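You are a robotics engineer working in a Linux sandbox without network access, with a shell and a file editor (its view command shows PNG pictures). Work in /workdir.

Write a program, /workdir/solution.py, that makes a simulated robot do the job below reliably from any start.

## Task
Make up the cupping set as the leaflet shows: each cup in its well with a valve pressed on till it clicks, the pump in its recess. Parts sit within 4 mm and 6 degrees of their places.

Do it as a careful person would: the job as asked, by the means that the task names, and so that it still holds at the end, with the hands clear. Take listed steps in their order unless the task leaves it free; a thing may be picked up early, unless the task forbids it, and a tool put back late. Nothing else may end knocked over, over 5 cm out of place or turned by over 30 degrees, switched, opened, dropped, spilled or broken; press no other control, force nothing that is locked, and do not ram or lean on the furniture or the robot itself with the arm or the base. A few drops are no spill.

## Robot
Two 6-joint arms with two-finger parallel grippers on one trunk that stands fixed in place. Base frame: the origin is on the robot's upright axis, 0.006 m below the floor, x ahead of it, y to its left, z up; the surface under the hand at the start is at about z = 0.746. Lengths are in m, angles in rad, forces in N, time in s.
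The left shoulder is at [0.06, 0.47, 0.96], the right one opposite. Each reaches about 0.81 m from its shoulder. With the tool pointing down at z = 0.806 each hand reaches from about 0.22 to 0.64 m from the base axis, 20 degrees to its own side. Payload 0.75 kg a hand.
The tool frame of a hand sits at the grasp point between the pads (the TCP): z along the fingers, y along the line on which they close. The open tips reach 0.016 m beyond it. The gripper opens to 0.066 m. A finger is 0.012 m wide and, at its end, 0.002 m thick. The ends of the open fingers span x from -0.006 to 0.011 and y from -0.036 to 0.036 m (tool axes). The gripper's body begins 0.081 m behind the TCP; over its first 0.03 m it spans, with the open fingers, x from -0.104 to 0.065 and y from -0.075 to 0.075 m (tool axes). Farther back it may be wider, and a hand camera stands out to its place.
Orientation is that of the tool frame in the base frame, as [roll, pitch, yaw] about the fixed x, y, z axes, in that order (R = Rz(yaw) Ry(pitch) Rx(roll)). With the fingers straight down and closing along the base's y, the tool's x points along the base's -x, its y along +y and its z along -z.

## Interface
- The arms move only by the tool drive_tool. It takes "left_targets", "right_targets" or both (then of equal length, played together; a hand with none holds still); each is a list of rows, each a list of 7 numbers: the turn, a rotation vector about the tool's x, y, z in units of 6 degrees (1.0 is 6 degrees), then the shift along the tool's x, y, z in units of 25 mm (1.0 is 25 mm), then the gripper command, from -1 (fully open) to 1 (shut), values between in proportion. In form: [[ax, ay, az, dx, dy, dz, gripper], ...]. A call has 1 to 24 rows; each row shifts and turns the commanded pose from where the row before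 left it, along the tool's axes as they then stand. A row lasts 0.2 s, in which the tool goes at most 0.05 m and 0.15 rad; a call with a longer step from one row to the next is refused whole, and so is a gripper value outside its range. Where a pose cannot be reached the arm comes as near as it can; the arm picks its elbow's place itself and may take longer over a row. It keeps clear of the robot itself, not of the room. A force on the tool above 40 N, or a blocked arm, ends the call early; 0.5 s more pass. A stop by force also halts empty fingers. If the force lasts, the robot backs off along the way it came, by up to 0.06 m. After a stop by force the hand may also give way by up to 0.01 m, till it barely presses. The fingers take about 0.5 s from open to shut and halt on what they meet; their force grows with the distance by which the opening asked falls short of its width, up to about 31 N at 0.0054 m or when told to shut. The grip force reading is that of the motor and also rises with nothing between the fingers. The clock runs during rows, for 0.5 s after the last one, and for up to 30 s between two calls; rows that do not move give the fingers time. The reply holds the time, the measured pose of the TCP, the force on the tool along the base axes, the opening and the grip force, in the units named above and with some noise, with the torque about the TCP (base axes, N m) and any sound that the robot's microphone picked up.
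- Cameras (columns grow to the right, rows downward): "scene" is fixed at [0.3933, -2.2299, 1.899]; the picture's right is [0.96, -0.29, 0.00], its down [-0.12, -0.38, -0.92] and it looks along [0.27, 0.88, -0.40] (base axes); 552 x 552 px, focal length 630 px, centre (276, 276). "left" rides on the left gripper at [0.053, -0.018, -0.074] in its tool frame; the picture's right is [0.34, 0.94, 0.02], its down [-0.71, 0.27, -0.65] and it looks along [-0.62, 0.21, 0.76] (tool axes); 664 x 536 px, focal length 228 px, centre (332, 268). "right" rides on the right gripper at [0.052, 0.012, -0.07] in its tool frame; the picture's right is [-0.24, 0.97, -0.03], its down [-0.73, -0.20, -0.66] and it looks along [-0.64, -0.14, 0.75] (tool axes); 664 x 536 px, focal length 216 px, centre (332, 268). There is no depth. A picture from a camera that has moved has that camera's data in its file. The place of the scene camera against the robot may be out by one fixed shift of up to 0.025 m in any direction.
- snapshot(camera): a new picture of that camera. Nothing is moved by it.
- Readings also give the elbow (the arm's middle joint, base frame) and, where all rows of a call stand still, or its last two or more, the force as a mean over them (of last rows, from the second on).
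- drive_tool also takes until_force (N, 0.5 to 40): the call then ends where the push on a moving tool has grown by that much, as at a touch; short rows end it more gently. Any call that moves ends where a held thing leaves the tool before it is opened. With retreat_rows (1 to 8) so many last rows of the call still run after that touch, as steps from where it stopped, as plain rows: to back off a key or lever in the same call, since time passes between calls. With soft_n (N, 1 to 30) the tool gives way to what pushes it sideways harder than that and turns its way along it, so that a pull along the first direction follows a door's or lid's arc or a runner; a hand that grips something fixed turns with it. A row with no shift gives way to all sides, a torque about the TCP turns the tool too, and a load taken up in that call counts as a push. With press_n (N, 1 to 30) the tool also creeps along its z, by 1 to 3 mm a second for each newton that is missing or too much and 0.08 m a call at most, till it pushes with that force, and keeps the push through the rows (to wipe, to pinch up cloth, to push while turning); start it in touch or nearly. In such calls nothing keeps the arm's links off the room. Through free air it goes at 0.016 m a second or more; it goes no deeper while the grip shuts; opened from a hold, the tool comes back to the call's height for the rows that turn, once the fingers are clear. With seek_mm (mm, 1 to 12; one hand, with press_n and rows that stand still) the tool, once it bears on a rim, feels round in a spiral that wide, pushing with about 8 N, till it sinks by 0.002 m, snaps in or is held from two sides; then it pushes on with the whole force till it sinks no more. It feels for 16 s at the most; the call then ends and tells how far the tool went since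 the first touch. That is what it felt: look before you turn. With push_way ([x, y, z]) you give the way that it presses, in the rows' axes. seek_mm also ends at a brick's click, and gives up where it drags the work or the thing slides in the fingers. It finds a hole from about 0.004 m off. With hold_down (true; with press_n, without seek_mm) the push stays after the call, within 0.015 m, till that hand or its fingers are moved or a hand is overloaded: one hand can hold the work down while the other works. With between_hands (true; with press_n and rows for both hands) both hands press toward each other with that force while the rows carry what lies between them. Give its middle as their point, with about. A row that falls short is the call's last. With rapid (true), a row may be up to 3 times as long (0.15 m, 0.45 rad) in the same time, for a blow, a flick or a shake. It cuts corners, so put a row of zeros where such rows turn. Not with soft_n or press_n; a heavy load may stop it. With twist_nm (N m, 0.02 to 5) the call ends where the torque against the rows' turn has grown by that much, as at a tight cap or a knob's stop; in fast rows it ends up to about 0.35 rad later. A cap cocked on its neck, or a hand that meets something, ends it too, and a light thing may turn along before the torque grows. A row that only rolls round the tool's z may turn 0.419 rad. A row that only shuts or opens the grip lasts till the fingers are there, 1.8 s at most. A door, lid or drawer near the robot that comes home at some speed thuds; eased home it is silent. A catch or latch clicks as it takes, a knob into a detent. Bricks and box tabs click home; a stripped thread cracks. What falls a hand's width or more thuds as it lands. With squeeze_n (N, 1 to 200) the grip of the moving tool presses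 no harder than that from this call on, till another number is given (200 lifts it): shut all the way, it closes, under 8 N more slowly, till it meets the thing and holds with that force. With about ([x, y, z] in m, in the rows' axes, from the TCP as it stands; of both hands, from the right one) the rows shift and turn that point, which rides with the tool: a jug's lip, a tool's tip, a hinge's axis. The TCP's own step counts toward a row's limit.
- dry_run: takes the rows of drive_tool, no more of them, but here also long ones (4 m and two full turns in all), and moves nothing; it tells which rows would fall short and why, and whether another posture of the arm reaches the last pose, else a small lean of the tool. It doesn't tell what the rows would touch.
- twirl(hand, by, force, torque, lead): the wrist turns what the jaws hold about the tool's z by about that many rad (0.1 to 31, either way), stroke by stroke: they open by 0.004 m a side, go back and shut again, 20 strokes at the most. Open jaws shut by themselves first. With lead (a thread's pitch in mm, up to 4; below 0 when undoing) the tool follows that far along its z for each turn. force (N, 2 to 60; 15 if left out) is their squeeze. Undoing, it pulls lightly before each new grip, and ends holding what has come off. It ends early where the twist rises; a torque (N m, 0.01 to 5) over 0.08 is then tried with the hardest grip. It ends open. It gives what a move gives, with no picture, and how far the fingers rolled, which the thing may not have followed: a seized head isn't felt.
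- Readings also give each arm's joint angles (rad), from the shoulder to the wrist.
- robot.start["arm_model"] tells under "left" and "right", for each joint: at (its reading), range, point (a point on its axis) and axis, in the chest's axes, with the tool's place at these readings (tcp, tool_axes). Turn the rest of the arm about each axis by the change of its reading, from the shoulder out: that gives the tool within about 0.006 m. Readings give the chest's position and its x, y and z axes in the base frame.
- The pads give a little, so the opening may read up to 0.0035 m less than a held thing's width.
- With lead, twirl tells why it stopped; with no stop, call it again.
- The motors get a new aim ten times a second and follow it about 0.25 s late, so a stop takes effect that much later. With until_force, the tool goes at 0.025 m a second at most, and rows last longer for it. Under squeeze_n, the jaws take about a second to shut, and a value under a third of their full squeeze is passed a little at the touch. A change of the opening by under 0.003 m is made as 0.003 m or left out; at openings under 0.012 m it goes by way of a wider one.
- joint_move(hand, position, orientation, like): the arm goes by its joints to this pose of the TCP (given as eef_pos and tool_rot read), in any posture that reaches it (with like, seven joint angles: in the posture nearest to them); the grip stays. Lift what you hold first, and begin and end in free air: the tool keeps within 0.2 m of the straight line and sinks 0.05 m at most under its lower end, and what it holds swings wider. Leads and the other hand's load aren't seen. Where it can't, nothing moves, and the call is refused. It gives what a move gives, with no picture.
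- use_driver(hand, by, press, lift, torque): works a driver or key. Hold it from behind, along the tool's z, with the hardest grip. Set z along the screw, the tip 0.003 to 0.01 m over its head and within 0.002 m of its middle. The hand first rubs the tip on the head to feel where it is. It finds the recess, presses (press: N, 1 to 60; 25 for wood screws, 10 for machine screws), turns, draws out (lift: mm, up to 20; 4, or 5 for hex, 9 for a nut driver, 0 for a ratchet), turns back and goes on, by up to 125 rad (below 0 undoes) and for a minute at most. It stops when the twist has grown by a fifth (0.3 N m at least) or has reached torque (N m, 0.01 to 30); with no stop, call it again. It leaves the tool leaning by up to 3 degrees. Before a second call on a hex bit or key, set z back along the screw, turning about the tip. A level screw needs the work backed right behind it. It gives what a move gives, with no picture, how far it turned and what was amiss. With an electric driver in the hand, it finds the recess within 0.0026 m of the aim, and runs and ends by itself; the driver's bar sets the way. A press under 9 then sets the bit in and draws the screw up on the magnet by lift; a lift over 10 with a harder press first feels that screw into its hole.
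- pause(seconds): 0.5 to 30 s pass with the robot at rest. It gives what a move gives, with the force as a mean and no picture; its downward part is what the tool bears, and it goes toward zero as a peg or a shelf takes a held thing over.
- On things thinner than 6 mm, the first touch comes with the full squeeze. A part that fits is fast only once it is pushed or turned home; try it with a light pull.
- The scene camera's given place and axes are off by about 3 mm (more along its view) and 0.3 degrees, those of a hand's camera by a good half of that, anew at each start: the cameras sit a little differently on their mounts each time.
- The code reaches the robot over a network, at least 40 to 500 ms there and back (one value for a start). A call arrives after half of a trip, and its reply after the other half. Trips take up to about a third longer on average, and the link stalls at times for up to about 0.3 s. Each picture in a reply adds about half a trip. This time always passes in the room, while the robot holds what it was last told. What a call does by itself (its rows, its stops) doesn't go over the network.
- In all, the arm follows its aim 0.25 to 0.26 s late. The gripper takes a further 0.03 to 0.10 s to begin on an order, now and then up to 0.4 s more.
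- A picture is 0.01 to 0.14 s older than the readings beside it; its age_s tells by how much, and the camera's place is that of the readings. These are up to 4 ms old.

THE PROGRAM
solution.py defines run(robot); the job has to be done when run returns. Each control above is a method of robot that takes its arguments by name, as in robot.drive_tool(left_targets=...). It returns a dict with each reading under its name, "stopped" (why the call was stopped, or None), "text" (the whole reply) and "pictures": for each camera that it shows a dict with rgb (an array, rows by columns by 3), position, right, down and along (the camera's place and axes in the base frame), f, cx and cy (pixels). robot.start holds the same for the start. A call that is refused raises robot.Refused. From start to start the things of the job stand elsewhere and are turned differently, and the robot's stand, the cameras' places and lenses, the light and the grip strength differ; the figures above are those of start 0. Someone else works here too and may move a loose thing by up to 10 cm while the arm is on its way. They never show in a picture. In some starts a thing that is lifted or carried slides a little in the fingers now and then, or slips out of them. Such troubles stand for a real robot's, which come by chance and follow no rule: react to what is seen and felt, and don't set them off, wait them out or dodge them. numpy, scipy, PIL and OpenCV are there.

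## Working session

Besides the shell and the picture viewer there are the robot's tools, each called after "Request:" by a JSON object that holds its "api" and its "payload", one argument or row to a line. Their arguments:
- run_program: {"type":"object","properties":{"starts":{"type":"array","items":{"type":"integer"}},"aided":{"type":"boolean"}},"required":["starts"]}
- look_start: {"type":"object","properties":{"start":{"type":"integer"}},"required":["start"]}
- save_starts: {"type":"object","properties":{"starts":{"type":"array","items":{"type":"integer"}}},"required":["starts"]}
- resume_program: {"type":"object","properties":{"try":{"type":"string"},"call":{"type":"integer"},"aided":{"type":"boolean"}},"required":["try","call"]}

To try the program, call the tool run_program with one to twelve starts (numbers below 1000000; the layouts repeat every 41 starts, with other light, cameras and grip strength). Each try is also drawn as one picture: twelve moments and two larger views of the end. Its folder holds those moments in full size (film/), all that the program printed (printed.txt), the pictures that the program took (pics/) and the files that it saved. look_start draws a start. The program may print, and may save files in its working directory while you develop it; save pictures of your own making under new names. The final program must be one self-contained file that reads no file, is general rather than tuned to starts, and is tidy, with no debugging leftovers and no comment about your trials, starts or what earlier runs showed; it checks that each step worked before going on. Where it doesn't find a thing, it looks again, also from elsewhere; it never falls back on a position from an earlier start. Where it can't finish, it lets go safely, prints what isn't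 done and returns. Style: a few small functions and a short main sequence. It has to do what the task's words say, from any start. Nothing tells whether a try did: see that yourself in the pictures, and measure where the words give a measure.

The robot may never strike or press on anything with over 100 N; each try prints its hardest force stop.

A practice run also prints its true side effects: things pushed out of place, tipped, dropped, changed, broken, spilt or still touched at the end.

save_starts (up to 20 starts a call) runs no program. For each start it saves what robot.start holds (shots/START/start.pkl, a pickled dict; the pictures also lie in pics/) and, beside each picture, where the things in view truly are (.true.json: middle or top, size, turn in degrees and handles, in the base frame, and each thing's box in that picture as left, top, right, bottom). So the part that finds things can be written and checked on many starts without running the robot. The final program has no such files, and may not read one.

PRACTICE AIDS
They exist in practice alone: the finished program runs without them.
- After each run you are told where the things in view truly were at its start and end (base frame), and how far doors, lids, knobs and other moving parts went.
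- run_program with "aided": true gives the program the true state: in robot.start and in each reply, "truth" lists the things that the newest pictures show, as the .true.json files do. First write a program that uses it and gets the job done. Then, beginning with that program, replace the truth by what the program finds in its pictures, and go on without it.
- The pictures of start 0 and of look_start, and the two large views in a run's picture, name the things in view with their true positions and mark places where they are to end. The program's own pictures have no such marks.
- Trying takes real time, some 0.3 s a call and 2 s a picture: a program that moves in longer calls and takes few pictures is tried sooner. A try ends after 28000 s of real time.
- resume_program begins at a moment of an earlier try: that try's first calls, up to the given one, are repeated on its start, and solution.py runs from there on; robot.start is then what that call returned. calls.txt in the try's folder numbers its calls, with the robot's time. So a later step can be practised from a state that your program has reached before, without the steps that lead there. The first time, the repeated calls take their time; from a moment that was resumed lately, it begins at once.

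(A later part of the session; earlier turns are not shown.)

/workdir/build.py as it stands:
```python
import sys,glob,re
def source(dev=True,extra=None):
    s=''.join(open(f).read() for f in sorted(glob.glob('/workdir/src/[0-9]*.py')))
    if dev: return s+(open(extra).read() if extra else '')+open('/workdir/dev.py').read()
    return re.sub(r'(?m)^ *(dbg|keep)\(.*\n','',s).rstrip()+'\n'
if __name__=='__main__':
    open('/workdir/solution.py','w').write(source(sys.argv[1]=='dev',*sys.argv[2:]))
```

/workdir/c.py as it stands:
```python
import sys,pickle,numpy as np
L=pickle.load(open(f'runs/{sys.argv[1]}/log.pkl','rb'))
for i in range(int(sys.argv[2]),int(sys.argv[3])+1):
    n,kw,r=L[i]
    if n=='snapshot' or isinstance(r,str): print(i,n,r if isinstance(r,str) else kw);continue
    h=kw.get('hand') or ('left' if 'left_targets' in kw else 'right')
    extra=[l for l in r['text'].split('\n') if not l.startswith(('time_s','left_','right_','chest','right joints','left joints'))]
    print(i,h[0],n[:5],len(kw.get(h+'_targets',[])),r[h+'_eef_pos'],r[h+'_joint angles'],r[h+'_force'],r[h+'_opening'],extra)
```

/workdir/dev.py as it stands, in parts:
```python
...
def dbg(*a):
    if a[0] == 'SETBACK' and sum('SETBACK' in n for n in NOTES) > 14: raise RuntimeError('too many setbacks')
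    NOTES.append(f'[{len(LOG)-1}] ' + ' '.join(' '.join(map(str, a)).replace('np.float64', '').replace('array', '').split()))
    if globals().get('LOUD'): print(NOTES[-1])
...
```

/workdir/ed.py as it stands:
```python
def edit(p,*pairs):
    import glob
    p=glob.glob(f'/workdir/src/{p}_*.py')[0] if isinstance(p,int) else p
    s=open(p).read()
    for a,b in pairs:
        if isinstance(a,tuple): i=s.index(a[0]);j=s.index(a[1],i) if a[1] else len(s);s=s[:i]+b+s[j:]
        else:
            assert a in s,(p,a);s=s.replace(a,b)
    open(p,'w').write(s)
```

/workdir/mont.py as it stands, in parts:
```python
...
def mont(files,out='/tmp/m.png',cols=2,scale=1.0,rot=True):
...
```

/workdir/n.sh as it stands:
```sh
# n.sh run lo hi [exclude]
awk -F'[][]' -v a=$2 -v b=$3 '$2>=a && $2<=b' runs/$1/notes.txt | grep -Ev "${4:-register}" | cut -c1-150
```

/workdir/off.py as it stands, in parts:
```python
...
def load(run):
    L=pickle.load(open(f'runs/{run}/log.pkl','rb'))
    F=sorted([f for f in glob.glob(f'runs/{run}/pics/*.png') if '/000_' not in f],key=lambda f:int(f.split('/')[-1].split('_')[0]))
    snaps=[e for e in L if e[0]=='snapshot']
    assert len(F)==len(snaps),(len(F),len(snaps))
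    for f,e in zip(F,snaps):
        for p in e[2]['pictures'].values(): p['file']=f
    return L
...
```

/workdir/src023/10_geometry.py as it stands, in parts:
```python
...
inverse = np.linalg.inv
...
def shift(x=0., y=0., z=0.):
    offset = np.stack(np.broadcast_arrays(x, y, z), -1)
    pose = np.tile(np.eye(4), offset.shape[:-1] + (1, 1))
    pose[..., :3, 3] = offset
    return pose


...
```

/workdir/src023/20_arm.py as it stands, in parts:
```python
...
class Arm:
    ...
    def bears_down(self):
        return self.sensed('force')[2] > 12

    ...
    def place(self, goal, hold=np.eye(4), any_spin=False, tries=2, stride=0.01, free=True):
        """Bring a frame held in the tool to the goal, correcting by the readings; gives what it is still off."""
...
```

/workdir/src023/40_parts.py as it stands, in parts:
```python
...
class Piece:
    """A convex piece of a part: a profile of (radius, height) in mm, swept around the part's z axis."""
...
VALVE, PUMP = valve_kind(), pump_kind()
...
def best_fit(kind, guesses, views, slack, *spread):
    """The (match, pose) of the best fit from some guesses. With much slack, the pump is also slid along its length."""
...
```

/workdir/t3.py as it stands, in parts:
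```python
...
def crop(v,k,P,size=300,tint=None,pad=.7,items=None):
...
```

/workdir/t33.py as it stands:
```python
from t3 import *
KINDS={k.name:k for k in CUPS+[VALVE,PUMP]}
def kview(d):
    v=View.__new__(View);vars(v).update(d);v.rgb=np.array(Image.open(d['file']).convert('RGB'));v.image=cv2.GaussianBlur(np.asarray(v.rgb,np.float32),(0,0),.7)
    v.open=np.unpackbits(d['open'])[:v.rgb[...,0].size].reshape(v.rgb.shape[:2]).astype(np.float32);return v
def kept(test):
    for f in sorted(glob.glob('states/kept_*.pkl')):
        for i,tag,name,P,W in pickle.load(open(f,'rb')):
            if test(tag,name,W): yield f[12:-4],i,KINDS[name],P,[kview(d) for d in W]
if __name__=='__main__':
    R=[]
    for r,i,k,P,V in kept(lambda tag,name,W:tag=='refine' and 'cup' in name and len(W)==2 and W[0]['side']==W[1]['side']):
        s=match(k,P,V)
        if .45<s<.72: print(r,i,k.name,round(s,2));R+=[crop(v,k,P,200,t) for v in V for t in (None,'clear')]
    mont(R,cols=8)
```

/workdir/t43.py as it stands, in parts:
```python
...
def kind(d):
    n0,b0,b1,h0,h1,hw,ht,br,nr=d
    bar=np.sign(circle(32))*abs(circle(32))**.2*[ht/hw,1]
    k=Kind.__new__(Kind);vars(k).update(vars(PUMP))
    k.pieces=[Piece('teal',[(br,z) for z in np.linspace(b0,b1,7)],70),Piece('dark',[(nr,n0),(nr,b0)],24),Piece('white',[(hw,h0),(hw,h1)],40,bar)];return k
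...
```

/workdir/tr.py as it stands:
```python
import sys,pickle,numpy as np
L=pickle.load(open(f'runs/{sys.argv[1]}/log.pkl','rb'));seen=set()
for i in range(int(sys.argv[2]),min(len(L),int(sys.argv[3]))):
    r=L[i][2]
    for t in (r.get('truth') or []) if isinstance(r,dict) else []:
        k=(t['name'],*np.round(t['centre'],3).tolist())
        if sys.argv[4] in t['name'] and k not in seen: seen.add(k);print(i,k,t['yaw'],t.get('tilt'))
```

View /tmp/m.png

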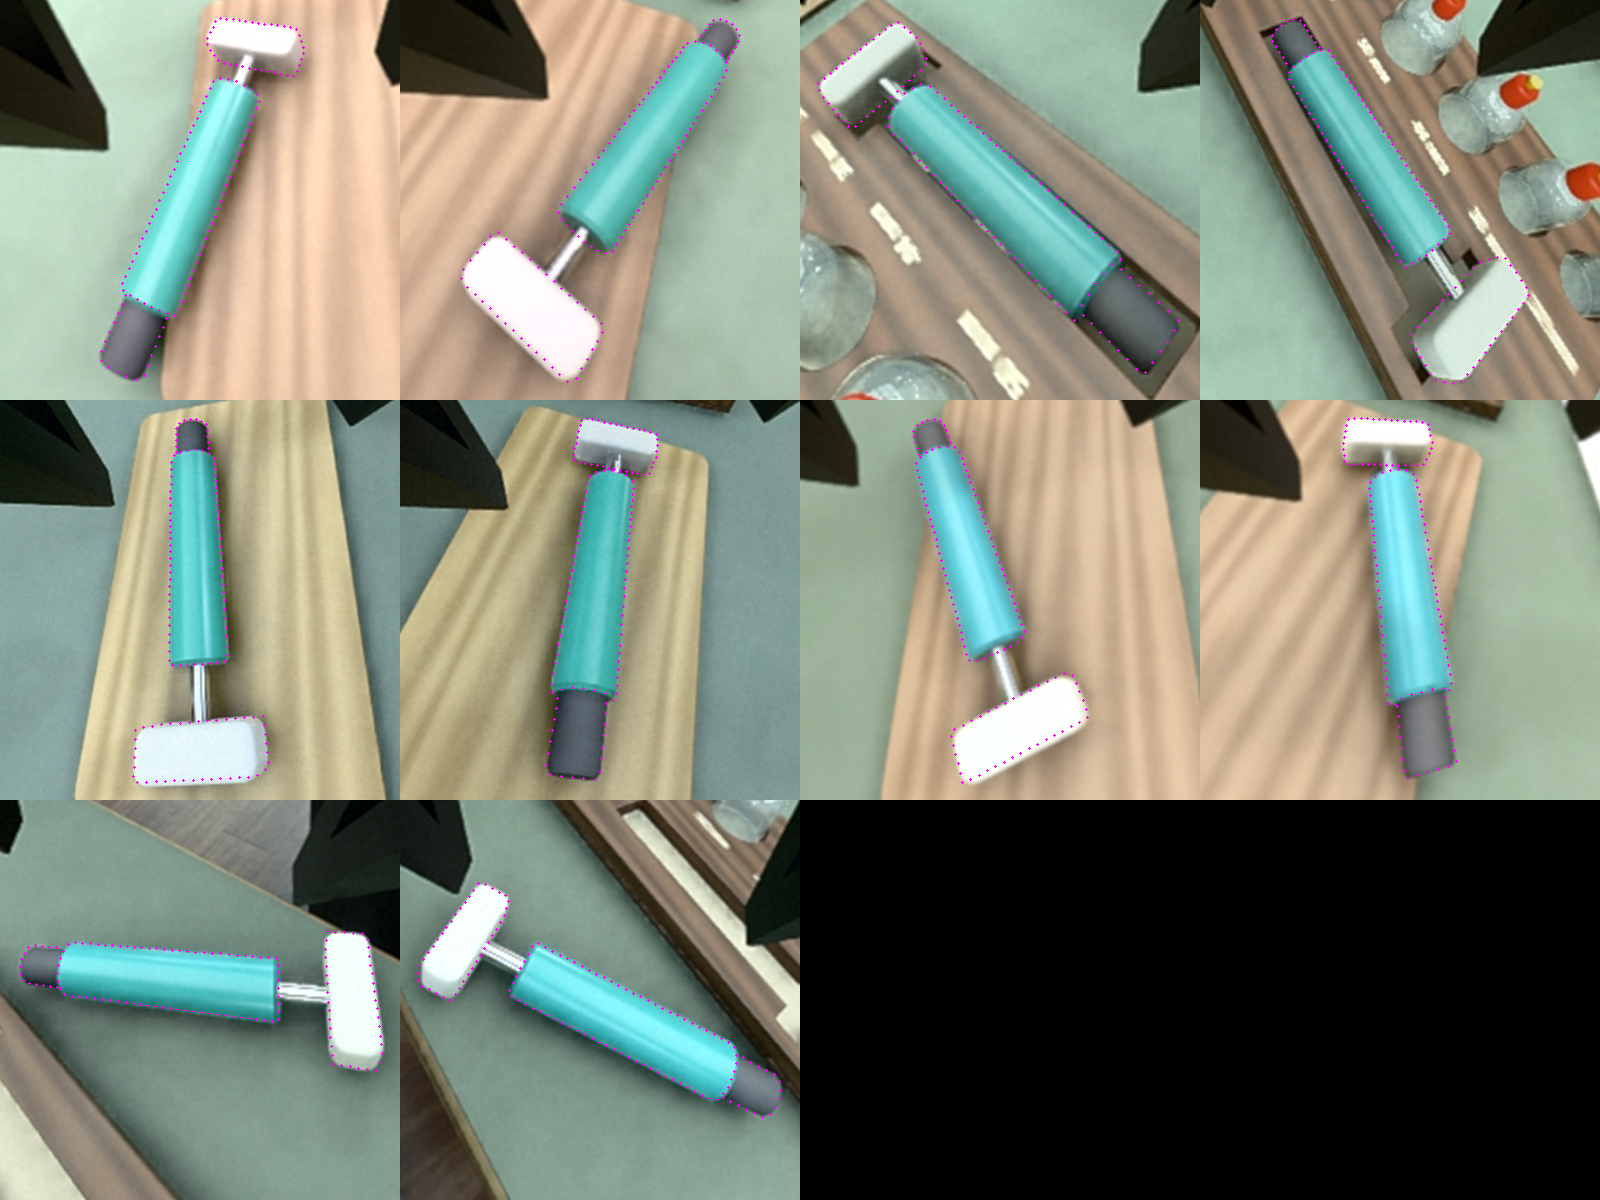

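```bash
cd /workdir && cat > e_.py <<'E'
from ed import edit
edit(40,("[(14.8, z) for z in range(30, 151, 20)], 70), Piece('dark', [(11, 1), (11, 30)], 24)","[(14.8, z) for z in range(30, 147, 29)], 70), Piece('dark', [(11, 2), (11, 30)], 24)"),("shift(-0.0932, -0.044","shift(-0.0935, -0.044"))
E
python3 e_.py; bash n.sh 023_start14 519 580 "register|route"; echo; bash n.sh 023_start32 53 97 "route"
```

```text
[519] refine valve 0.89 0.87 [-1.9 -1.6 1.9] [-0.49, 0.87, -0.08] | true [3, 2, 3] T90
[519] PLAN the valve on the broad cup 0.57 left final 0.017 tilts [-34, 56] [ 296.5 -146. 749.7] [471.6 247.4 815.9]
[523] refine valve 0.9 0.92 [-0.1 0.1 0.8] [-0.49, 0.87, -0.06] | true [3, 3, 3] T90
[525] at pick [-0.2 -1. -0.4] [-2. 3.2 2.2]
[526] shut 0.0158 0.017 33.0
[535] cup [(0.67), (0.91)] [ 0.1 -0.6 -0.2] | true [0, 4, 2] T0
[535] held [(0.91), (1.0)] 0.94 0.94 [-0.4 -0.1 1.4] [-2.4 -0.2 -0.1] | true [1, 4, 3] T0
[539] cup [(0.73), (0.8)] [ 0. -1.3 0.6] | true [0, 3, 3] T0
[539] held [(0.9), (0.76)] 0.93 0.94 [ 1.9 -0.9 -0. ] [-2.2 -0.1 -0.1] | true [-1, 3, 3] T0
[540] above [ 0.6 -0.7 12.7] [-0.5, 0.42, 2.29, 0.01, -0.55, -0.01]
[541] sinks 9.0 6.7
[541] lowered False [ 3. -1.4 9. ] [-5.3 2.2 6.7]
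[541] CAUGHT
[544] cup [(0.68), (0.76)] [ 0.2 -1.7 0.3] | true [0, 4, 3] T0
[544] held [(0.92), (0.95)] 0.94 0.95 [-0. 0. -0.7] [-2.8 -0.1 -0.1] | true [0, 4, 3] T1
[548] above [ 0.1 2.5 10.1] [-0.49, 0.42, 2.29, -0.0, -0.55, -0.01]
[549] sinks 8.3 5.8
[549] lowered False [ 3. -1.5 8.3] [-4.3 3.2 5.8]
[549] CAUGHT
[552] cup [(0.67), (0.77)] [ 0.1 -2.2 0.4] | true [0, 3, 3] T0
[552] held [(0.92), (0.88)] 0.95 0.95 [0.2 0.1 0.3] [-2.7 0.1 -0.1] | true [0, 4, 3] T0
[554] above [ 1. -0.1 11.6] [-0.5, 0.43, 2.28, 0.0, -0.55, -0.02]
[555] sinks 8.5 8.5
[555] lowered False [ 2.6 -1.1 8.5] [-3.7 2.8 8.5]
[555] CAUGHT
[558] cup [(0.74), (0.71)] [ 0.7 -2. 0.3] | true [0, 3, 3] T0
[558] held [(0.92), (0.84)] 0.94 0.96 [-0.2 -0. 0.1] [-2.6 -0.3 -0.1] | true [0, 4, 3] T1
[560] above [-0.8 0.6 10.3] [-0.5, 0.43, 2.29, -0.0, -0.55, -0.0]
[561] sinks 9.0 5.9
[561] lowered False [ 2.6 -1.4 9. ] [-5.1 2.7 5.9]
[561] CAUGHT
[564] cup [(0.65), (0.73)] [ 0.4 -0.9 -0. ] | true [0, 4, 2] T0
[564] held [(0.89), (0.96)] 0.93 0.92 [-1.8 0.4 0.5] [-0.6 -0.5 -0. ] | true [1, 4, 3] T1
[567] cup [(0.75), (0.71)] [ 0.8 -2.2 0.4] | true [0, 3, 3] T0
[567] held [(0.9), (0.96)] 0.93 0.95 [ 1.9 -0.7 -0.6] [-3.3 -0.9 -0.1] | true [0, 3, 3] T1
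[570] above [ 0.5 0.6 12. ] [-0.5, 0.42, 2.29, 0.0, -0.55, -0.01]
[571] sinks 4.4 1.8
[572] sinks 1.4 3.0
[572] lowered True [ 1.1 -0.1 1.4] [0.2 0.6 3. ]
[574] cup [(0.5), (0.68)] [-0. -0.9 1.1] | true [0, 4, 3] T0
[574] held [(0.86), (0.96)] 0.91 0.94 [ 0.3 -0. -0.2] [-2.1 -0.1 -0. ] | true [-1, 3, 3] T1
[574] offset [1.7 0.5]
[578] pressed 4 [ 4. -1.3 10.1] True

[53] refine medium cup 0.92 0.94 [-0.6 -0.8 -0.5] [0.02, -0.02, 1.0] | true [4, 0, -2] T0
[53] CONFIRM the medium cup [362.2 1.1]
[53] PLAN the medium cup 0.4 left final 0.044 tilts [35, 35] [530.5 377.8 783.9] [564.5 17.2 785. ]
[58] refine medium cup 0.86 0.76 [-0.8 0.6 -0.2] [0.02, -0.01, 1.0] | true [4, 0, -2] T0
[60] at pick [-0.3 0.6 -0.7] [-0.8 -0.1 2.7]
[61] shut 0.0414 0.044 14.8
[70] register left 0.81 [1.2 1.4 0.3]
[70] register right 0.89 [-0.6 -0.2 -0.1]
[70] held [(0.39), (0.41)] 0.4 0.42 [ 1.7 -2.6 2.1] [-5.9 7.2 -0.7] | true [1, 0, 22] T1
[73] register left 0.83 [1.3 1.3 0.3]
[73] register right 0.89 [-0.8 -0.2 -0. ]
[73] held [(0.42), (0.3)] 0.38 0.4 [-0.6 0.6 -0.4] [-7.2 4.8 -0.9] | true [1, 1, 22] T0
[74] above [ 7. -5.1 35.5] [-0.73, 0.97, 0.96, 0.0, 0.56, -0.01]
[75] sinks 35.1 17.5
[75] lowered False [ 9.6 -8.5 35.1] [-8.5 7.9 17.5]
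[75] CAUGHT
[78] register left 0.81 [1.3 1.5 0.2]
[78] register right 0.89 [-0.8 -0.1 0.1]
[78] held [(0.29), (0.31)] 0.3 0.35 [0.1 0.5 1.8] [ 3.1 -6.5 0.1] | true [1, 1, 23] T0
[78] SETBACK the medium cup does not show in the fingers
[90] set down [ 4.1 0.3 18.6] [ 0.9 3.1 28.4]
[97] refine medium cup 0.93 0.96 [ -0.3 -1.6 -18.9] [0.02, -0.01, 1.0] | true [4, 1, -2] T0
[97] CONFIRM the medium cup [361.9 1.1]
[97] PLAN the medium cup 0.4 left final 0.044 tilts [35, 35] [531.6 377.6 783.9] [564.5 17.2 785. ]
```

```bash
cd /workdir && python3 c.py 023_start32 59 91 | cut -c1-170; python3 tr.py 023_start32 50 97 "medium"; cat > t44.py <<'E'
from t33 import *
import sys
R=[]
for i,tag,name,P,W in pickle.load(open(f'states/kept_{sys.argv[1]}.pkl','rb')):
    if int(sys.argv[2])<=i<=int(sys.argv[3]) and tag in sys.argv[4]:
        for v in map(kview,W):
            im=crop(v,KINDS[name],P,300,pad=1.1);cv2.putText(im,f'{i} {v.side}',(3,14),0,.5,(255,0,0),1);R.append(im)
mont(R,cols=4)
E
python3 t44.py 023_start32 70 73 held
```

```text
59 l drive 5 [0.5287, 0.3784, 0.8259] [0.04, 1.0, 0.0, 0.871, 0.384, 1.813, -2.583] [-1.1, 0.1, 1.6] 0.0522 []
60 l drive 8 [0.5287, 0.3791, 0.7911] [0.038, 1.058, 0.0, 0.876, 0.379, 1.756, -2.601] [-0.8, -0.1, 2.7] 0.0522 []
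61 l drive 3 [0.528, 0.38, 0.7898] [0.037, 1.061, 0.0, 0.874, 0.379, 1.758, -2.602] [-3.8, -0.7, 1.5] 0.0414 []
62 l drive 8 [0.5261, 0.3823, 0.831] [0.033, 0.991, 0.0, 0.876, 0.382, 1.834, -2.567] [1.0, 0.1, -1.6] 0.0414 []
63 l drive 11 [0.5566, 0.31, 0.9083] [0.199, 0.881, 0.0, 0.73, 0.302, 1.789, -1.927] [8.5, -0.8, 0.3] 0.0407 []
64 l drive 11 [0.5779, 0.2249, 0.8447] [0.367, 0.909, 0.0, 0.853, 0.222, 1.365, -1.283] [0.5, 0.4, 1.1] 0.0389 []
65 l drive 10 [0.5834, 0.1301, 0.8401] [0.538, 0.904, 0.0, 0.901, 0.141, 1.038, -0.635] [5.2, -2.0, -1.2] 0.0389 []
66 l drive 11 [0.5674, 0.0291, 0.8179] [0.705, 0.956, 0.0, 0.951, 0.058, 0.653, 0.01] [-1.7, 2.9, 3.3] 0.0389 []
67 r drive 17 [0.5009, -0.0972, 0.9293] [0.623, 0.476, 0.0, 1.456, 0.368, 0.675, -0.6] [-2.6, -3.0, 0.3] 0.0659 []
68 snapshot {'camera': 'right'}
69 snapshot {'camera': 'left'}
70 snapshot {'camera': 'right'}
71 l drive 6 [0.5707, 0.0255, 0.8174] [0.707, 0.962, 0.0, 0.956, 0.058, 0.611, 0.012] [-2.5, 4.4, 12.6] 0.0389 []
72 snapshot {'camera': 'left'}
73 snapshot {'camera': 'right'}
74 l drive 7 [0.5718, 0.0236, 0.8172] [0.709, 0.965, 0.0, 0.956, 0.058, 0.597, 0.017] [-2.7, 4.9, 14.5] 0.0389 []
75 l drive 14 [0.5742, 0.0207, 0.8167] [0.71, 0.972, 0.0, 0.949, 0.054, 0.579, 0.024] [-8.5, 7.9, 17.5] 0.0389 []
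76 l drive 5 [0.5784, 0.0152, 0.8163] [0.71, 0.988, 0.0, 0.932, 0.058, 0.552, 0.024] [-6.9, 5.8, 13.9] 0.0392 []
77 snapshot {'camera': 'left'}
78 snapshot {'camera': 'right'}
79 l drive 9 [0.5756, 0.0164, 0.8569] [0.712, 0.927, 0.0, 0.902, 0.052, 0.665, 0.028] [1.1, -1.0, -2.2] 0.0392 []
80 l joint 0 [0.5746, 0.0164, 0.8523] [0.712, 0.934, 0.0, 0.902, 0.054, 0.663, 0.028] [0.6, -0.1, 0.7] 0.0392 []
81 l drive 3 [0.5737, 0.0167, 0.8508] [0.712, 0.934, 0.0, 0.906, 0.054, 0.663, 0.028] [0.4, -1.1, 1.1] 0.0392 []
82 r joint 0 [0.5005, -0.0967, 0.9261] [0.625, 0.482, 0.0, 1.456, 0.372, 0.677, -0.606] [0.2, 0.6, 0.8] 0.0659 []
83 r drive 3 [0.5005, -0.0968, 0.926] [0.625, 0.482, 0.0, 1.456, 0.372, 0.677, -0.606] [0.0, -0.1, 0.8] 0.0659 []
84 r drive 17 [0.3445, -0.4707, 1.0576] [0.002, -0.304, 0.0, 1.901, -0.005, 1.457, 0.033] [2.3, 0.8, 0.2] 0.0659 []
85 l drive 15 [0.511, 0.1762, 0.8526] [0.545, 0.543, 0.0, 1.543, 0.141, 0.696, -0.63] [3.8, -1.2, -1.8] 0.0392 []
86 l drive 13 [0.5074, 0.3159, 0.8794] [0.208, 0.672, 0.0, 1.216, 0.298, 1.513, -1.923] [-5.3, 1.0, -0.6] 0.0392 []
87 l drive 9 [0.5277, 0.3795, 0.8336] [0.038, 0.993, 0.0, 0.86, 0.384, 1.841, -2.571] [-4.0, 0.0, 1.0] 0.0392 []
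88 l drive 5 [0.5317, 0.3806, 0.8108] [0.033, 1.028, 0.0, 0.867, 0.387, 1.784, -2.59] [1.6, 1.3, 4.6] 0.0392 []
89 l drive 5 [0.5318, 0.3805, 0.8098] [0.033, 1.026, 0.0, 0.873, 0.386, 1.777, -2.592] [3.0, 1.5, 13.7] 0.0392 []
90 l drive 6 [0.5319, 0.3805, 0.8094] [0.033, 1.025, 0.0, 0.876, 0.386, 1.772, -2.597] [0.9, 3.1, 28.4] 0.0392 []
91 l drive 3 [0.5273, 0.3801, 0.7872] [0.035, 1.063, 0.0, 0.883, 0.382, 1.749, -2.609] [0.8, 0.1, 0.3] 0.0503 []
50 ('medium vacuum cup', 0.526, 0.378, 0.781) -19.0 0
61 ('medium vacuum cup', 0.524, 0.379, 0.781) -18.0 0
62 ('medium vacuum cup', 0.522, 0.381, 0.822) -18.0 1
63 ('medium vacuum cup', 0.555, 0.312, 0.884) 7.0 18
64 ('medium vacuum cup', 0.578, 0.229, 0.818) 38.0 26
65 ('medium vacuum cup', 0.583, 0.129, 0.815) 70.0 19
66 ('medium vacuum cup', 0.566, 0.019, 0.794) 94.0 1
67 ('medium vacuum cup', 0.566, 0.018, 0.794) 94.0 1
71 ('medium vacuum cup', 0.569, 0.014, 0.794) 94.0 0
74 ('medium vacuum cup', 0.57, 0.012, 0.794) 94.0 0
75 ('medium vacuum cup', 0.572, 0.009, 0.794) 94.0 0
76 ('medium vacuum cup', 0.576, 0.004, 0.794) 95.0 0
79 ('medium vacuum cup', 0.574, 0.005, 0.834) 94.0 1
80 ('medium vacuum cup', 0.573, 0.005, 0.83) 94.0 1
81 ('medium vacuum cup', 0.572, 0.006, 0.828) 94.0 1
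85 ('medium vacuum cup', 0.511, 0.175, 0.83) 72.0 22
86 ('medium vacuum cup', 0.506, 0.321, 0.852) 10.0 24
87 ('medium vacuum cup', 0.522, 0.378, 0.804) -15.0 4
88 ('medium vacuum cup', 0.526, 0.379, 0.782) -15.0 2
91 ('medium vacuum cup', 0.527, 0.377, 0.781) -15.0 0
```

View /tmp/m.png

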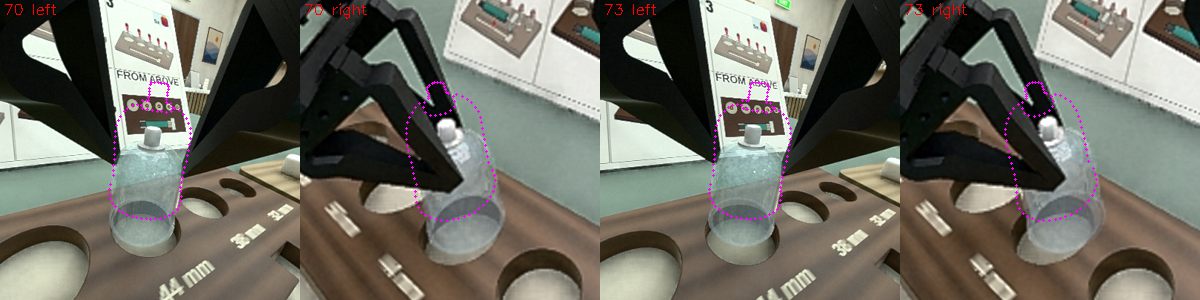

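```bash
cd /workdir && cat > t45.py <<'E'
from t33 import *
n=0;t0=time.time()
for r,i,k,P,V in kept(lambda tag,name,W:tag=='held'):
    if not r.startswith('023'): continue
    n+=1;s0=best_fit(k,[P],V,.004,(.003,.003,1e-4,1e-4))
    s1=best_fit(k,shift(z=-np.array([.4,.8,1.2])*min(k.radius,.02))@P,V,.007,(.006,.006,.3,1e-4))
    if s1[0]>s0[0]+.03 or s0[0]<.6 or k is PUMP: print(r,i,k.name,round(s0[0],2),round(s1[0],2),(inverse(P)@s0[1])[:3,3]*1000,(s1[1]-P)[:3,3]*1000)
print(n,time.time()-t0)
E
python3 t45.py
```

```text
023_start11 168 slim cup 0.82 0.86 [-0.1 -0.   0.1] [ 0.3  0.1 -1.2]
023_start11 438 valve 0.78 0.82 [-0.1  0.   0. ] [ 0.4 -0.2  0.1]
023_start11 571 pump 0.93 0.93 [-0.   0.  -0.2] [-0.6  0.1  2.3]
023_start11 575 pump 0.91 0.91 [-0.1 -0.  -0.5] [-0.5  0.2  2. ]
023_start14 156 medium cup 0.89 0.92 [-0.1 -0.   0.1] [-0.2  0.  -1.2]
023_start14 574 valve 0.91 0.94 [0.  0.1 0. ] [0.5 0.  0.1]
023_start14 605 pump 0.89 0.91 [ 0. -0.  0.] [-0.4  0.1 -0.6]
023_start14 608 pump 0.89 0.91 [-0.  0.  0.] [-0.3  0.1 -0.8]
023_start14 640 pump 0.9 0.92 [ 0.   0.1 -0. ] [-0.2  0.3 -2. ]
023_start14 643 pump 0.89 0.91 [ 0.2  0.1 -0.1] [-0.   0.3 -1.9]
023_start14 674 pump 0.89 0.89 [ 0.  0. -0.] [-0.2 -0.1  0.2]
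023_start14 677 pump 0.87 0.87 [-0.   0.  -0.2] [-0.1  0.1 -0.2]
023_start14 712 pump 0.92 0.92 [ 0.1  0.  -0. ] [-0.  -0.   0.4]
023_start14 715 pump 0.9 0.9 [ 0.1  0.  -0. ] [ 0.   0.  -0.1]
023_start14 747 pump 0.85 0.83 [-0.  -0.  -0.1] [ 0.1 -0.1  0.7]
023_start14 751 pump 0.81 0.82 [-0.  -0.  -0.1] [ 0.1 -0.2  0.8]
023_start15 434 valve 0.84 0.88 [-0.  0.  0.] [ 0.5 -0.1  0.2]
023_start15 438 valve 0.85 0.89 [ 0. -0. -0.] [ 0.5 -0.2  0.3]
023_start15 640 pump 0.93 0.93 [-0.1 -0.  -0.1] [ 0.2  0.3 -1. ]
023_start15 644 pump 0.94 0.94 [-0.  -0.  -0.1] [ 0.2  0.2 -1. ]
023_start18 498 pump 0.82 0.9 [-0.  -0.   0.1] [-0.2  2.1 -1.2]
023_start18 501 pump 0.83 0.91 [ 0.  -0.   0.1] [-0.2  2.5 -1.1]
023_start19 328 valve 0.89 0.92 [ 0. -0. -0.] [0.3 0.1 0.1]
023_start19 551 pump 0.9 0.9 [ 0.1  0.  -0.4] [0.3 0.5 0.5]
023_start19 555 pump 0.85 0.85 [ 0.  0. -0.] [ 0.1  0.  -0.2]
023_start26 296 valve 0.78 0.85 [-0.   0.   0.2] [ 0.5  0.5 -0.8]
023_start26 338 valve 0.79 0.83 [-0.   0.1 -0.1] [ 0.2  0.3 -0. ]
023_start26 386 valve 0.74 0.8 [-0.1  0.  -0.2] [ 0.3  0.1 -0.1]
023_start26 389 valve 0.7 0.74 [-0.  0. -0.] [0.4 0.3 0.1]
023_start26 397 valve 0.73 0.76 [-0.  0. -0.] [ 0.6 -0.3  0.1]
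023_start26 517 valve 0.77 0.81 [-0.   0.  -0.1] [-0.1  0.8  0.1]
023_start26 555 pump 0.76 0.79 [-0.1 -0.  -0.1] [ 0.  -0.5  0.9]
023_start26 559 pump 0.68 0.67 [-0.1 -0.   0. ] [ 0.1  0.1 -0.6]
023_start26 565 pump 0.68 0.65 [ 0.3  0.1 -0.3] [ 0.9  0.9 -2.7]
023_start30 120 small cup 0.81 0.84 [0. 0. 0.] [-0.3 -0.2 -0.1]
023_start30 492 valve 0.83 0.86 [-0.1  0.  -0. ] [-0.1 -0.2 -0.1]
023_start30 577 valve 0.84 0.87 [-0.1 -0.   0. ] [ 1.3 -0.1  0.1]
023_start30 585 valve 0.91 0.94 [-0.  0.  0.] [ 1.2 -0.2  0.4]
023_start30 638 pump 0.88 0.88 [-0.1  0.  -0.9] [-0.2  0.9  0.1]
023_start30 642 pump 0.88 0.9 [-0.1  0.   0.1] [0.1 0.  0.5]
023_start32 70 medium cup 0.4 0.82 [-0.5  0.6  0.5] [  1.1  -1.3 -22.4]
023_start32 73 medium cup 0.38 0.8 [ 0.6  0.9 -0.5] [  0.5  -0.6 -20.9]
023_start32 78 medium cup 0.31 0.83 [ 1.  -0.5  0. ] [ -0.6   0.5 -22.1]
023_start32 662 pump 0.8 0.8 [-0.2 -0.  -0.1] [-0.6  0.  -0.2]
023_start32 666 pump 0.81 0.83 [-0.1 -0.  -0.2] [-0.3  0.2  0.6]
023_start32 672 pump 0.79 0.81 [ 0.1  0.  -0.5] [-0.4  0.6 -1.3]
023_start32 676 pump 0.77 0.79 [-0.1  0.  -0.2] [-0.5  0.1 -2.2]
023_start32 683 pump 0.82 0.81 [ 0.2  0.  -0.4] [ 0.2  0.5 -0.5]
256 36.86351418495178
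```

```bash
cd /workdir && cat > e_.py <<'E'
from ed import edit
edit(80,("    turned = best_fit(kind, swung, views,","    slid = shift(z=np.array([-0.4, -0.8, -1.2]) * min(kind.radius, 0.02)) @ tool @ arm.hold\n    turned = best_fit(kind, [*swung, *slid], views,"),
("""    arm.place(tool, tries=1, free=False)
    dbg('set down'""","""    if not arm.bears_down():    # as it does if the part has slid down in the fingers
        arm.place(tool, tries=1, free=False)
    dbg('set down'"""),
("shift(z=seat.depth + 0.02) @ plan.place","shift(z=seat.depth + 0.024) @ plan.place"))
E
python3 e_.py && python3 build.py dev && cp -r src src024
```

```text
(no output)
```

Request:
{"api": "run_program", "payload": {
  "starts": [36,38,40,87,95,146,62,109],
  "aided": true
}}

```text
start 36: the program ran to its end; ended at 1381 s after 650 calls; force stops 0; side effects: none; picture: runs/024_start36/film.png
truly, at the start (base frame, m): cupping holder middle [0.465, -0.08, 0.745], turned -104.0 degrees; broad vacuum cup middle [0.48, 0.285, 0.775], turned -102.0 degrees; large vacuum cup middle [0.536, 0.164, 0.775], turned -104.0 degrees; medium vacuum cup middle [0.582, 0.251, 0.775], turned 124.0 degrees; small vacuum cup middle [0.475, 0.164, 0.775], turned -105.0 degrees; slim vacuum cup middle [0.531, 0.309, 0.775], turned -121.0 degrees; hand pump middle [0.38, -0.517, 0.757], turned -69.0 degrees; red valve middle [0.394, -0.36, 0.751], turned -97.0 degrees; red valve middle [0.313, -0.256, 0.743], turned 75.0 degrees; red valve middle [0.453, -0.31, 0.751], turned -53.0 degrees; red valve middle [0.33, -0.383, 0.751], turned -69.0 degrees; red valve middle [0.307, -0.441, 0.754], turned 22.0 degrees; valve board middle [0.371, -0.374, 0.739], turned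 -104.0 degrees; vacuum cup board middle [0.54, 0.231, 0.739], turned -105.0 degrees
truly, at the end (base frame, m): cupping holder middle [0.465, -0.08, 0.745], turned -104.0 degrees; broad vacuum cup middle [0.531, 0.022, 0.774], turned -144.0 degrees; large vacuum cup middle [0.515, -0.045, 0.774], turned -139.0 degrees; medium vacuum cup middle [0.501, -0.108, 0.774], turned 68.0 degrees; small vacuum cup middle [0.487, -0.163, 0.774], turned -143.0 degrees; slim vacuum cup middle [0.473, -0.212, 0.774], turned 171.0 degrees; hand pump middle [0.422, -0.07, 0.757], turned -105.0 degrees; red valve middle [0.487, -0.163, 0.808], turned -160.0 degrees; red valve middle [0.473, -0.212, 0.808], turned -141.0 degrees; red valve middle [0.501, -0.108, 0.808], turned 166.0 degrees; red valve middle [0.515, -0.045, 0.808], turned 80.0 degrees; red valve middle [0.531, 0.022, 0.808], turned -177.0 degrees; valve board middle [0.371, -0.374, 0.739], turned -104.0 degrees; vacuum cup board middle [0.54, 0.231, 0.739], turned -105.0 degrees
The set is made up.
cpu 174 calls 651

start 38: the program ran to its end; ended at 1216 s after 577 calls; force stops 0; side effects: none; picture: runs/024_start38/film.png
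truly, at the start (base frame, m): cupping holder middle [0.508, 0.101, 0.742], turned -75.0 degrees; broad vacuum cup middle [0.46, 0.352, 0.772], turned -132.0 degrees; large vacuum cup middle [0.352, 0.384, 0.772], turned -73.0 degrees; medium vacuum cup middle [0.418, 0.444, 0.772], turned -177.0 degrees; small vacuum cup middle [0.376, 0.304, 0.772], turned -73.0 degrees; slim vacuum cup middle [0.294, 0.451, 0.772], turned 11.0 degrees; hand pump middle [0.598, -0.176, 0.755], turned -97.0 degrees; red valve middle [0.485, -0.16, 0.751], turned 100.0 degrees; red valve middle [0.494, -0.207, 0.751], turned 100.0 degrees; red valve middle [0.527, -0.345, 0.749], turned 137.0 degrees; red valve middle [0.614, -0.338, 0.749], turned -37.0 degrees; red valve middle [0.573, -0.325, 0.749], turned 92.0 degrees; valve board middle [0.55, -0.245, 0.736], turned -80.0 degrees; vacuum cup board middle [0.395, 0.395, 0.736], turned -73.0 degrees
truly, at the end (base frame, m): cupping holder middle [0.508, 0.101, 0.742], turned -75.0 degrees; broad vacuum cup middle [0.518, 0.222, 0.771], turned -143.0 degrees; large vacuum cup middle [0.537, 0.155, 0.771], turned -87.0 degrees; medium vacuum cup middle [0.55, 0.095, 0.771], turned 123.0 degrees; small vacuum cup middle [0.566, 0.039, 0.771], turned 126.0 degrees; slim vacuum cup middle [0.58, -0.013, 0.771], turned 113.0 degrees; hand pump middle [0.466, 0.088, 0.754], turned -74.0 degrees; red valve middle [0.55, 0.095, 0.805], turned 133.0 degrees; red valve middle [0.566, 0.039, 0.805], turned 119.0 degrees; red valve middle [0.518, 0.222, 0.805], turned 144.0 degrees; red valve middle [0.537, 0.155, 0.805], turned 138.0 degrees; red valve middle [0.58, -0.013, 0.805], turned -139.0 degrees; vacuum cup board middle [0.395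, 0.395, 0.736], turned -73.0 degrees; valve board middle [0.55, -0.245, 0.736], turned -80.0 degrees
The set is made up.
cpu 136 calls 578

start 40: the program ran to its end; ended at 1418 s after 653 calls; force stops 0; side effects: none; picture: runs/024_start40/film.png
truly, at the start (base frame, m): cupping holder middle [0.419, -0.179, 0.745], turned -103.0 degrees; broad vacuum cup middle [0.502, 0.059, 0.775], turned 55.0 degrees; large vacuum cup middle [0.419, 0.16, 0.775], turned -105.0 degrees; medium vacuum cup middle [0.524, 0.179, 0.775], turned 45.0 degrees; small vacuum cup middle [0.427, 0.266, 0.775], turned 29.0 degrees; slim vacuum cup middle [0.407, 0.214, 0.775], turned 44.0 degrees; hand pump middle [0.332, -0.484, 0.758], turned 77.0 degrees; red valve middle [0.284, -0.373, 0.754], turned 79.0 degrees; red valve middle [0.275, -0.42, 0.754], turned 79.0 degrees; red valve middle [0.377, -0.373, 0.752], turned 107.0 degrees; red valve middle [0.267, -0.571, 0.752], turned -3.0 degrees; red valve middle [0.436, -0.476, 0.743], turned 51.0 degrees; valve board middle [0.313, -0.477, 0.739], turned -101.0 degrees; vacuum cup board middle [0.462, 0.146, 0.739], turned -105.0 degrees
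truly, at the end (base frame, m): cupping holder middle [0.419, -0.179, 0.745], turned -103.0 degrees; broad vacuum cup middle [0.485, -0.075, 0.774], turned 65.0 degrees; large vacuum cup middle [0.467, -0.143, 0.774], turned -145.0 degrees; medium vacuum cup middle [0.455, -0.207, 0.774], turned -16.0 degrees; small vacuum cup middle [0.441, -0.262, 0.774], turned -44.0 degrees; slim vacuum cup middle [0.43, -0.313, 0.774], turned -21.0 degrees; hand pump middle [0.376, -0.17, 0.757], turned -103.0 degrees; red valve middle [0.485, -0.075, 0.808], turned -12.0 degrees; red valve middle [0.467, -0.143, 0.808], turned 76.0 degrees; red valve middle [0.455, -0.207, 0.808], turned -146.0 degrees; red valve middle [0.441, -0.262, 0.808], turned -136.0 degrees; red valve middle [0.43, -0.313, 0.808], turned 58.0 degrees; valve board middle [0.313, -0.478, 0.739], turned -101.0 degrees
Setback: the valve slipped out of the fingers.
The set is made up.
cpu 177 calls 654

start 87: the program ran to its end; ended at 1507 s after 678 calls; force stops 0; side effects: none; picture: runs/024_start87/film.png
truly, at the start (base frame, m): cupping holder middle [0.425, -0.058, 0.748], turned -101.0 degrees; broad vacuum cup middle [0.495, 0.201, 0.778], turned -101.0 degrees; large vacuum cup middle [0.428, 0.267, 0.778], turned -110.0 degrees; medium vacuum cup middle [0.472, 0.31, 0.778], turned 37.0 degrees; small vacuum cup middle [0.399, 0.188, 0.778], turned -110.0 degrees; slim vacuum cup middle [0.425, 0.334, 0.778], turned -111.0 degrees; hand pump middle [0.42, -0.382, 0.761], turned 95.0 degrees; red valve middle [0.408, -0.25, 0.745], turned 98.0 degrees; red valve middle [0.337, -0.451, 0.754], turned 14.0 degrees; red valve middle [0.292, -0.446, 0.754], turned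 -26.0 degrees; red valve middle [0.284, -0.393, 0.748], turned 108.0 degrees; red valve middle [0.293, -0.518, 0.745], turned -77.0 degrees; valve board middle [0.372, -0.379, 0.741], turned -102.0 degrees; vacuum cup board middle [0.47, 0.25, 0.741], turned -110.0 degrees; cupping set leaflet middle [0.694, -0.14, 0.87], turned -91.0 degrees
truly, at the end (base frame, m): cupping holder middle [0.426, -0.057, 0.748], turned -101.0 degrees; broad vacuum cup middle [0.488, 0.049, 0.777], turned -113.0 degrees; large vacuum cup middle [0.476, -0.019, 0.777], turned -151.0 degrees; medium vacuum cup middle [0.462, -0.083, 0.777], turned 166.0 degrees; small vacuum cup middle [0.45, -0.139, 0.777], turned -131.0 degrees; slim vacuum cup middle [0.442, -0.188, 0.777], turned -177.0 degrees; hand pump middle [0.382, -0.05, 0.76], turned -101.0 degrees; red valve middle [0.45, -0.139, 0.811], turned 177.0 degrees; red valve middle [0.476, -0.019, 0.811], turned 141.0 degrees; red valve middle [0.488, 0.049, 0.811], turned 119.0 degrees; red valve middle [0.462, -0.083, 0.811], turned -172.0 degrees; red valve middle [0.442, -0.188, 0.811], turned 18.0 degrees; valve board middle [0.373, -0.379, 0.741], turned -102.0 degrees; vacuum cup board middle [0.47, 0.25, 0.741], turned -110.0 degrees
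Setback: the valve on the broad cup does not go in.
The set is made up.
cpu 179 calls 679

start 95: the program ran to its end; ended at 1210 s after 572 calls; force stops 0; side effects: none; picture: runs/024_start95/film.png
truly, at the start (base frame, m): cupping holder middle [0.52, 0.037, 0.75], turned -80.0 degrees; broad vacuum cup middle [0.476, 0.296, 0.78], turned 9.0 degrees; large vacuum cup middle [0.397, 0.331, 0.78], turned -80.0 degrees; medium vacuum cup middle [0.456, 0.424, 0.78], turned -1.0 degrees; small vacuum cup middle [0.412, 0.248, 0.78], turned -80.0 degrees; slim vacuum cup middle [0.474, 0.355, 0.78], turned -72.0 degrees; hand pump middle [0.593, -0.283, 0.763], turned -77.0 degrees; red valve middle [0.596, -0.123, 0.747], turned 106.0 degrees; red valve middle [0.516, -0.292, 0.756], turned -28.0 degrees; red valve middle [0.543, -0.356, 0.756], turned 30.0 degrees; red valve middle [0.629, -0.418, 0.747], turned -14.0 degrees; vacuum cup board middle [0.442, 0.337, 0.743], turned -80.0 degrees; valve board middle [0.566, -0.274, 0.743], turned -81.0 degrees
truly, at the end (base frame, m): cupping holder middle [0.52, 0.037, 0.75], turned -80.0 degrees; broad vacuum cup middle [0.542, 0.156, 0.779], turned 1.0 degrees; large vacuum cup middle [0.553, 0.088, 0.779], turned -76.0 degrees; medium vacuum cup middle [0.564, 0.027, 0.779], turned 116.0 degrees; small vacuum cup middle [0.573, -0.031, 0.779], turned 108.0 degrees; slim vacuum cup middle [0.582, -0.081, 0.779], turned -140.0 degrees; hand pump middle [0.477, 0.028, 0.762], turned -80.0 degrees; red valve middle [0.564, 0.027, 0.813], turned -152.0 degrees; red valve middle [0.542, 0.156, 0.813], turned -114.0 degrees; red valve middle [0.582, -0.081, 0.813], turned -160.0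 degrees; red valve middle [0.573, -0.031, 0.813], turned -126.0 degrees; red valve middle [0.553, 0.088, 0.813], turned 155.0 degrees; vacuum cup board middle [0.442, 0.337, 0.743], turned -80.0 degrees; valve board middle [0.566, -0.274, 0.743], turned -81.0 degrees
The set is made up.
cpu 148 calls 573

start 146: the program ran to its end; ended at 1574 s after 706 calls; force stops 0; side effects: none; picture: runs/024_start146/film.png
truly, at the start (base frame, m): cupping holder middle [0.371, 0.081, 0.748], turned -77.0 degrees; broad vacuum cup middle [0.319, 0.396, 0.778], turned 124.0 degrees; large vacuum cup middle [0.231, 0.356, 0.778], turned -76.0 degrees; medium vacuum cup middle [0.283, 0.468, 0.778], turned 57.0 degrees; small vacuum cup middle [0.251, 0.274, 0.778], turned -76.0 degrees; hand pump middle [0.511, -0.362, 0.761], turned 83.0 degrees; red valve middle [0.389, -0.09, 0.746], turned 73.0 degrees; red valve middle [0.47, -0.209, 0.754], turned -35.0 degrees; vacuum cup board middle [0.275, 0.365, 0.742], turned -76.0 degrees; valve board middle [0.422, -0.247, 0.742], turned -78.0 degrees; cupping set leaflet middle [0.68, 0.178, 0.87], turned -77.0 degrees
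truly, at the end (base frame, m): cupping holder middle [0.371, 0.081, 0.748], turned -77.0 degrees; broad vacuum cup middle [0.383, 0.203, 0.777], turned 100.0 degrees; large vacuum cup middle [0.398, 0.136, 0.777], turned -99.0 degrees; medium vacuum cup middle [0.415, 0.072, 0.777], turned -34.0 degrees; small vacuum cup middle [0.426, 0.017, 0.777], turned 25.0 degrees; slim vacuum cup middle [0.438, -0.033, 0.777], turned 85.0 degrees; hand pump middle [0.328, 0.069, 0.76], turned -77.0 degrees; red valve middle [0.415, 0.072, 0.811], turned -123.0 degrees; red valve middle [0.383, 0.203, 0.811], turned 101.0 degrees; red valve middle [0.398, 0.136, 0.811], turned -59.0 degrees; red valve middle [0.438, -0.033, 0.811], turned -172.0 degrees; red valve middle [0.426, 0.017, 0.811], turned -111.0 degrees; vacuum cup board middle [0.275, 0.365, 0.742], turned -76.0 degrees; valve board middle [0.423, -0.247, 0.742], turned -79.0 degrees
Setback: the slim cup is not where it was expected.
Setback: the valve is not where it was expected.
Setback: the pump is not in place.
The set is made up.
cpu 246 calls 707

start 62: the program ran to its end; ended at 1350 s after 646 calls; force stops 0; side effects: none; picture: runs/024_start62/film.png
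truly, at the start (base frame, m): cupping holder middle [0.429, 0.39, 0.746], turned -55.0 degrees; broad vacuum cup middle [0.296, 0.598, 0.776], turned 36.0 degrees; large vacuum cup middle [0.199, 0.606, 0.776], turned -50.0 degrees; medium vacuum cup middle [0.216, 0.694, 0.776], turned -73.0 degrees; small vacuum cup middle [0.252, 0.542, 0.776], turned -49.0 degrees; slim vacuum cup middle [0.151, 0.682, 0.776], turned 150.0 degrees; hand pump middle [0.603, 0.119, 0.759], turned -58.0 degrees; red valve middle [0.625, -0.084, 0.743], turned 151.0 degrees; red valve middle [0.558, 0.247, 0.743], turned 170.0 degrees; red valve middle [0.526, 0.227, 0.743], turned -159.0 degrees; red valve middle [0.583, 0.077, 0.752], turned -18.0 degrees; red valve middle [0.56, 0.01, 0.752], turned -71.0 degrees; vacuum cup board middle [0.232, 0.633, 0.739], turned -49.0 degrees
truly, at the end (base frame, m): cupping holder middle [0.427, 0.387, 0.746], turned -55.0 degrees; broad vacuum cup middle [0.393, 0.505, 0.775], turned 13.0 degrees; large vacuum cup middle [0.433, 0.448, 0.775], turned -48.0 degrees; medium vacuum cup middle [0.469, 0.396, 0.775], turned -141.0 degrees; small vacuum cup middle [0.503, 0.348, 0.775], turned -106.0 degrees; slim vacuum cup middle [0.533, 0.306, 0.775], turned 64.0 degrees; hand pump middle [0.393, 0.361, 0.758], turned -55.0 degrees; red valve middle [0.393, 0.505, 0.809], turned 0.0 degrees; red valve middle [0.433, 0.448, 0.809], turned 87.0 degrees; red valve middle [0.469, 0.396, 0.809], turned 155.0 degrees; red valve middle [0.533, 0.306, 0.809], turned 117.0 degrees; red valve middle [0.503, 0.348, 0.809], turned 148.0 degrees; vacuum cup board middle [0.232, 0.633, 0.739], turned -49.0 degrees
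The set is made up.
cpu 188 calls 647

start 109: the program ran to its end; ended at 1553 s after 658 calls; force stops 0; side effects: none; picture: runs/024_start109/film.png
truly, at the start (base frame, m): cupping holder middle [0.432, -0.003, 0.758], turned -82.0 degrees; broad vacuum cup middle [0.431, 0.255, 0.788], turned -103.0 degrees; large vacuum cup middle [0.316, 0.316, 0.788], turned -82.0 degrees; medium vacuum cup middle [0.209, 0.398, 0.768], turned 87.0 degrees; small vacuum cup middle [0.328, 0.233, 0.788], turned -82.0 degrees; slim vacuum cup middle [0.299, 0.385, 0.788], turned 148.0 degrees; hand pump middle [0.494, -0.308, 0.771], turned -74.0 degrees; red valve middle [0.4, -0.378, 0.764], turned 155.0 degrees; red valve middle [0.403, -0.262, 0.767], turned 99.0 degrees; red valve middle [0.397, -0.322, 0.764], turned 37.0 degrees; red valve middle [0.482, -0.417, 0.764], turned -123.0 degrees; red valve middle [0.436, -0.459, 0.755], turned -62.0 degrees; valve board middle [0.458, -0.302, 0.751], turned -81.0 degrees; vacuum cup board middle [0.36, 0.32, 0.751], turned -82.0 degrees; cupping set leaflet middle [0.7, 0.085, 0.879], turned -93.0 degrees
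truly, at the end (base frame, m): cupping holder middle [0.433, -0.005, 0.758], turned -82.0 degrees; broad vacuum cup middle [0.458, 0.114, 0.787], turned -119.0 degrees; large vacuum cup middle [0.465, 0.047, 0.787], turned -98.0 degrees; medium vacuum cup middle [0.476, -0.017, 0.787], turned -109.0 degrees; small vacuum cup middle [0.483, -0.075, 0.787], turned -88.0 degrees; slim vacuum cup middle [0.49, -0.126, 0.787], turned 56.0 degrees; hand pump middle [0.39, -0.012, 0.77], turned -82.0 degrees; red valve middle [0.458, 0.114, 0.821], turned 127.0 degrees; red valve middle [0.476, -0.017, 0.821], turned 107.0 degrees; red valve middle [0.465, 0.047, 0.821], turned -122.0 degrees; red valve middle [0.483, -0.075, 0.821], turned -143.0 degrees; red valve middle [0.49, -0.126, 0.821], turned -41.0 degrees; vacuum cup board middle [0.36, 0.321, 0.751], turned -82.0 degrees; valve board middle [0.458, -0.302, 0.751], turned -81.0 degrees
Setback: the small cup is not where it was expected.
The set is made up.
cpu 323 calls 659
```

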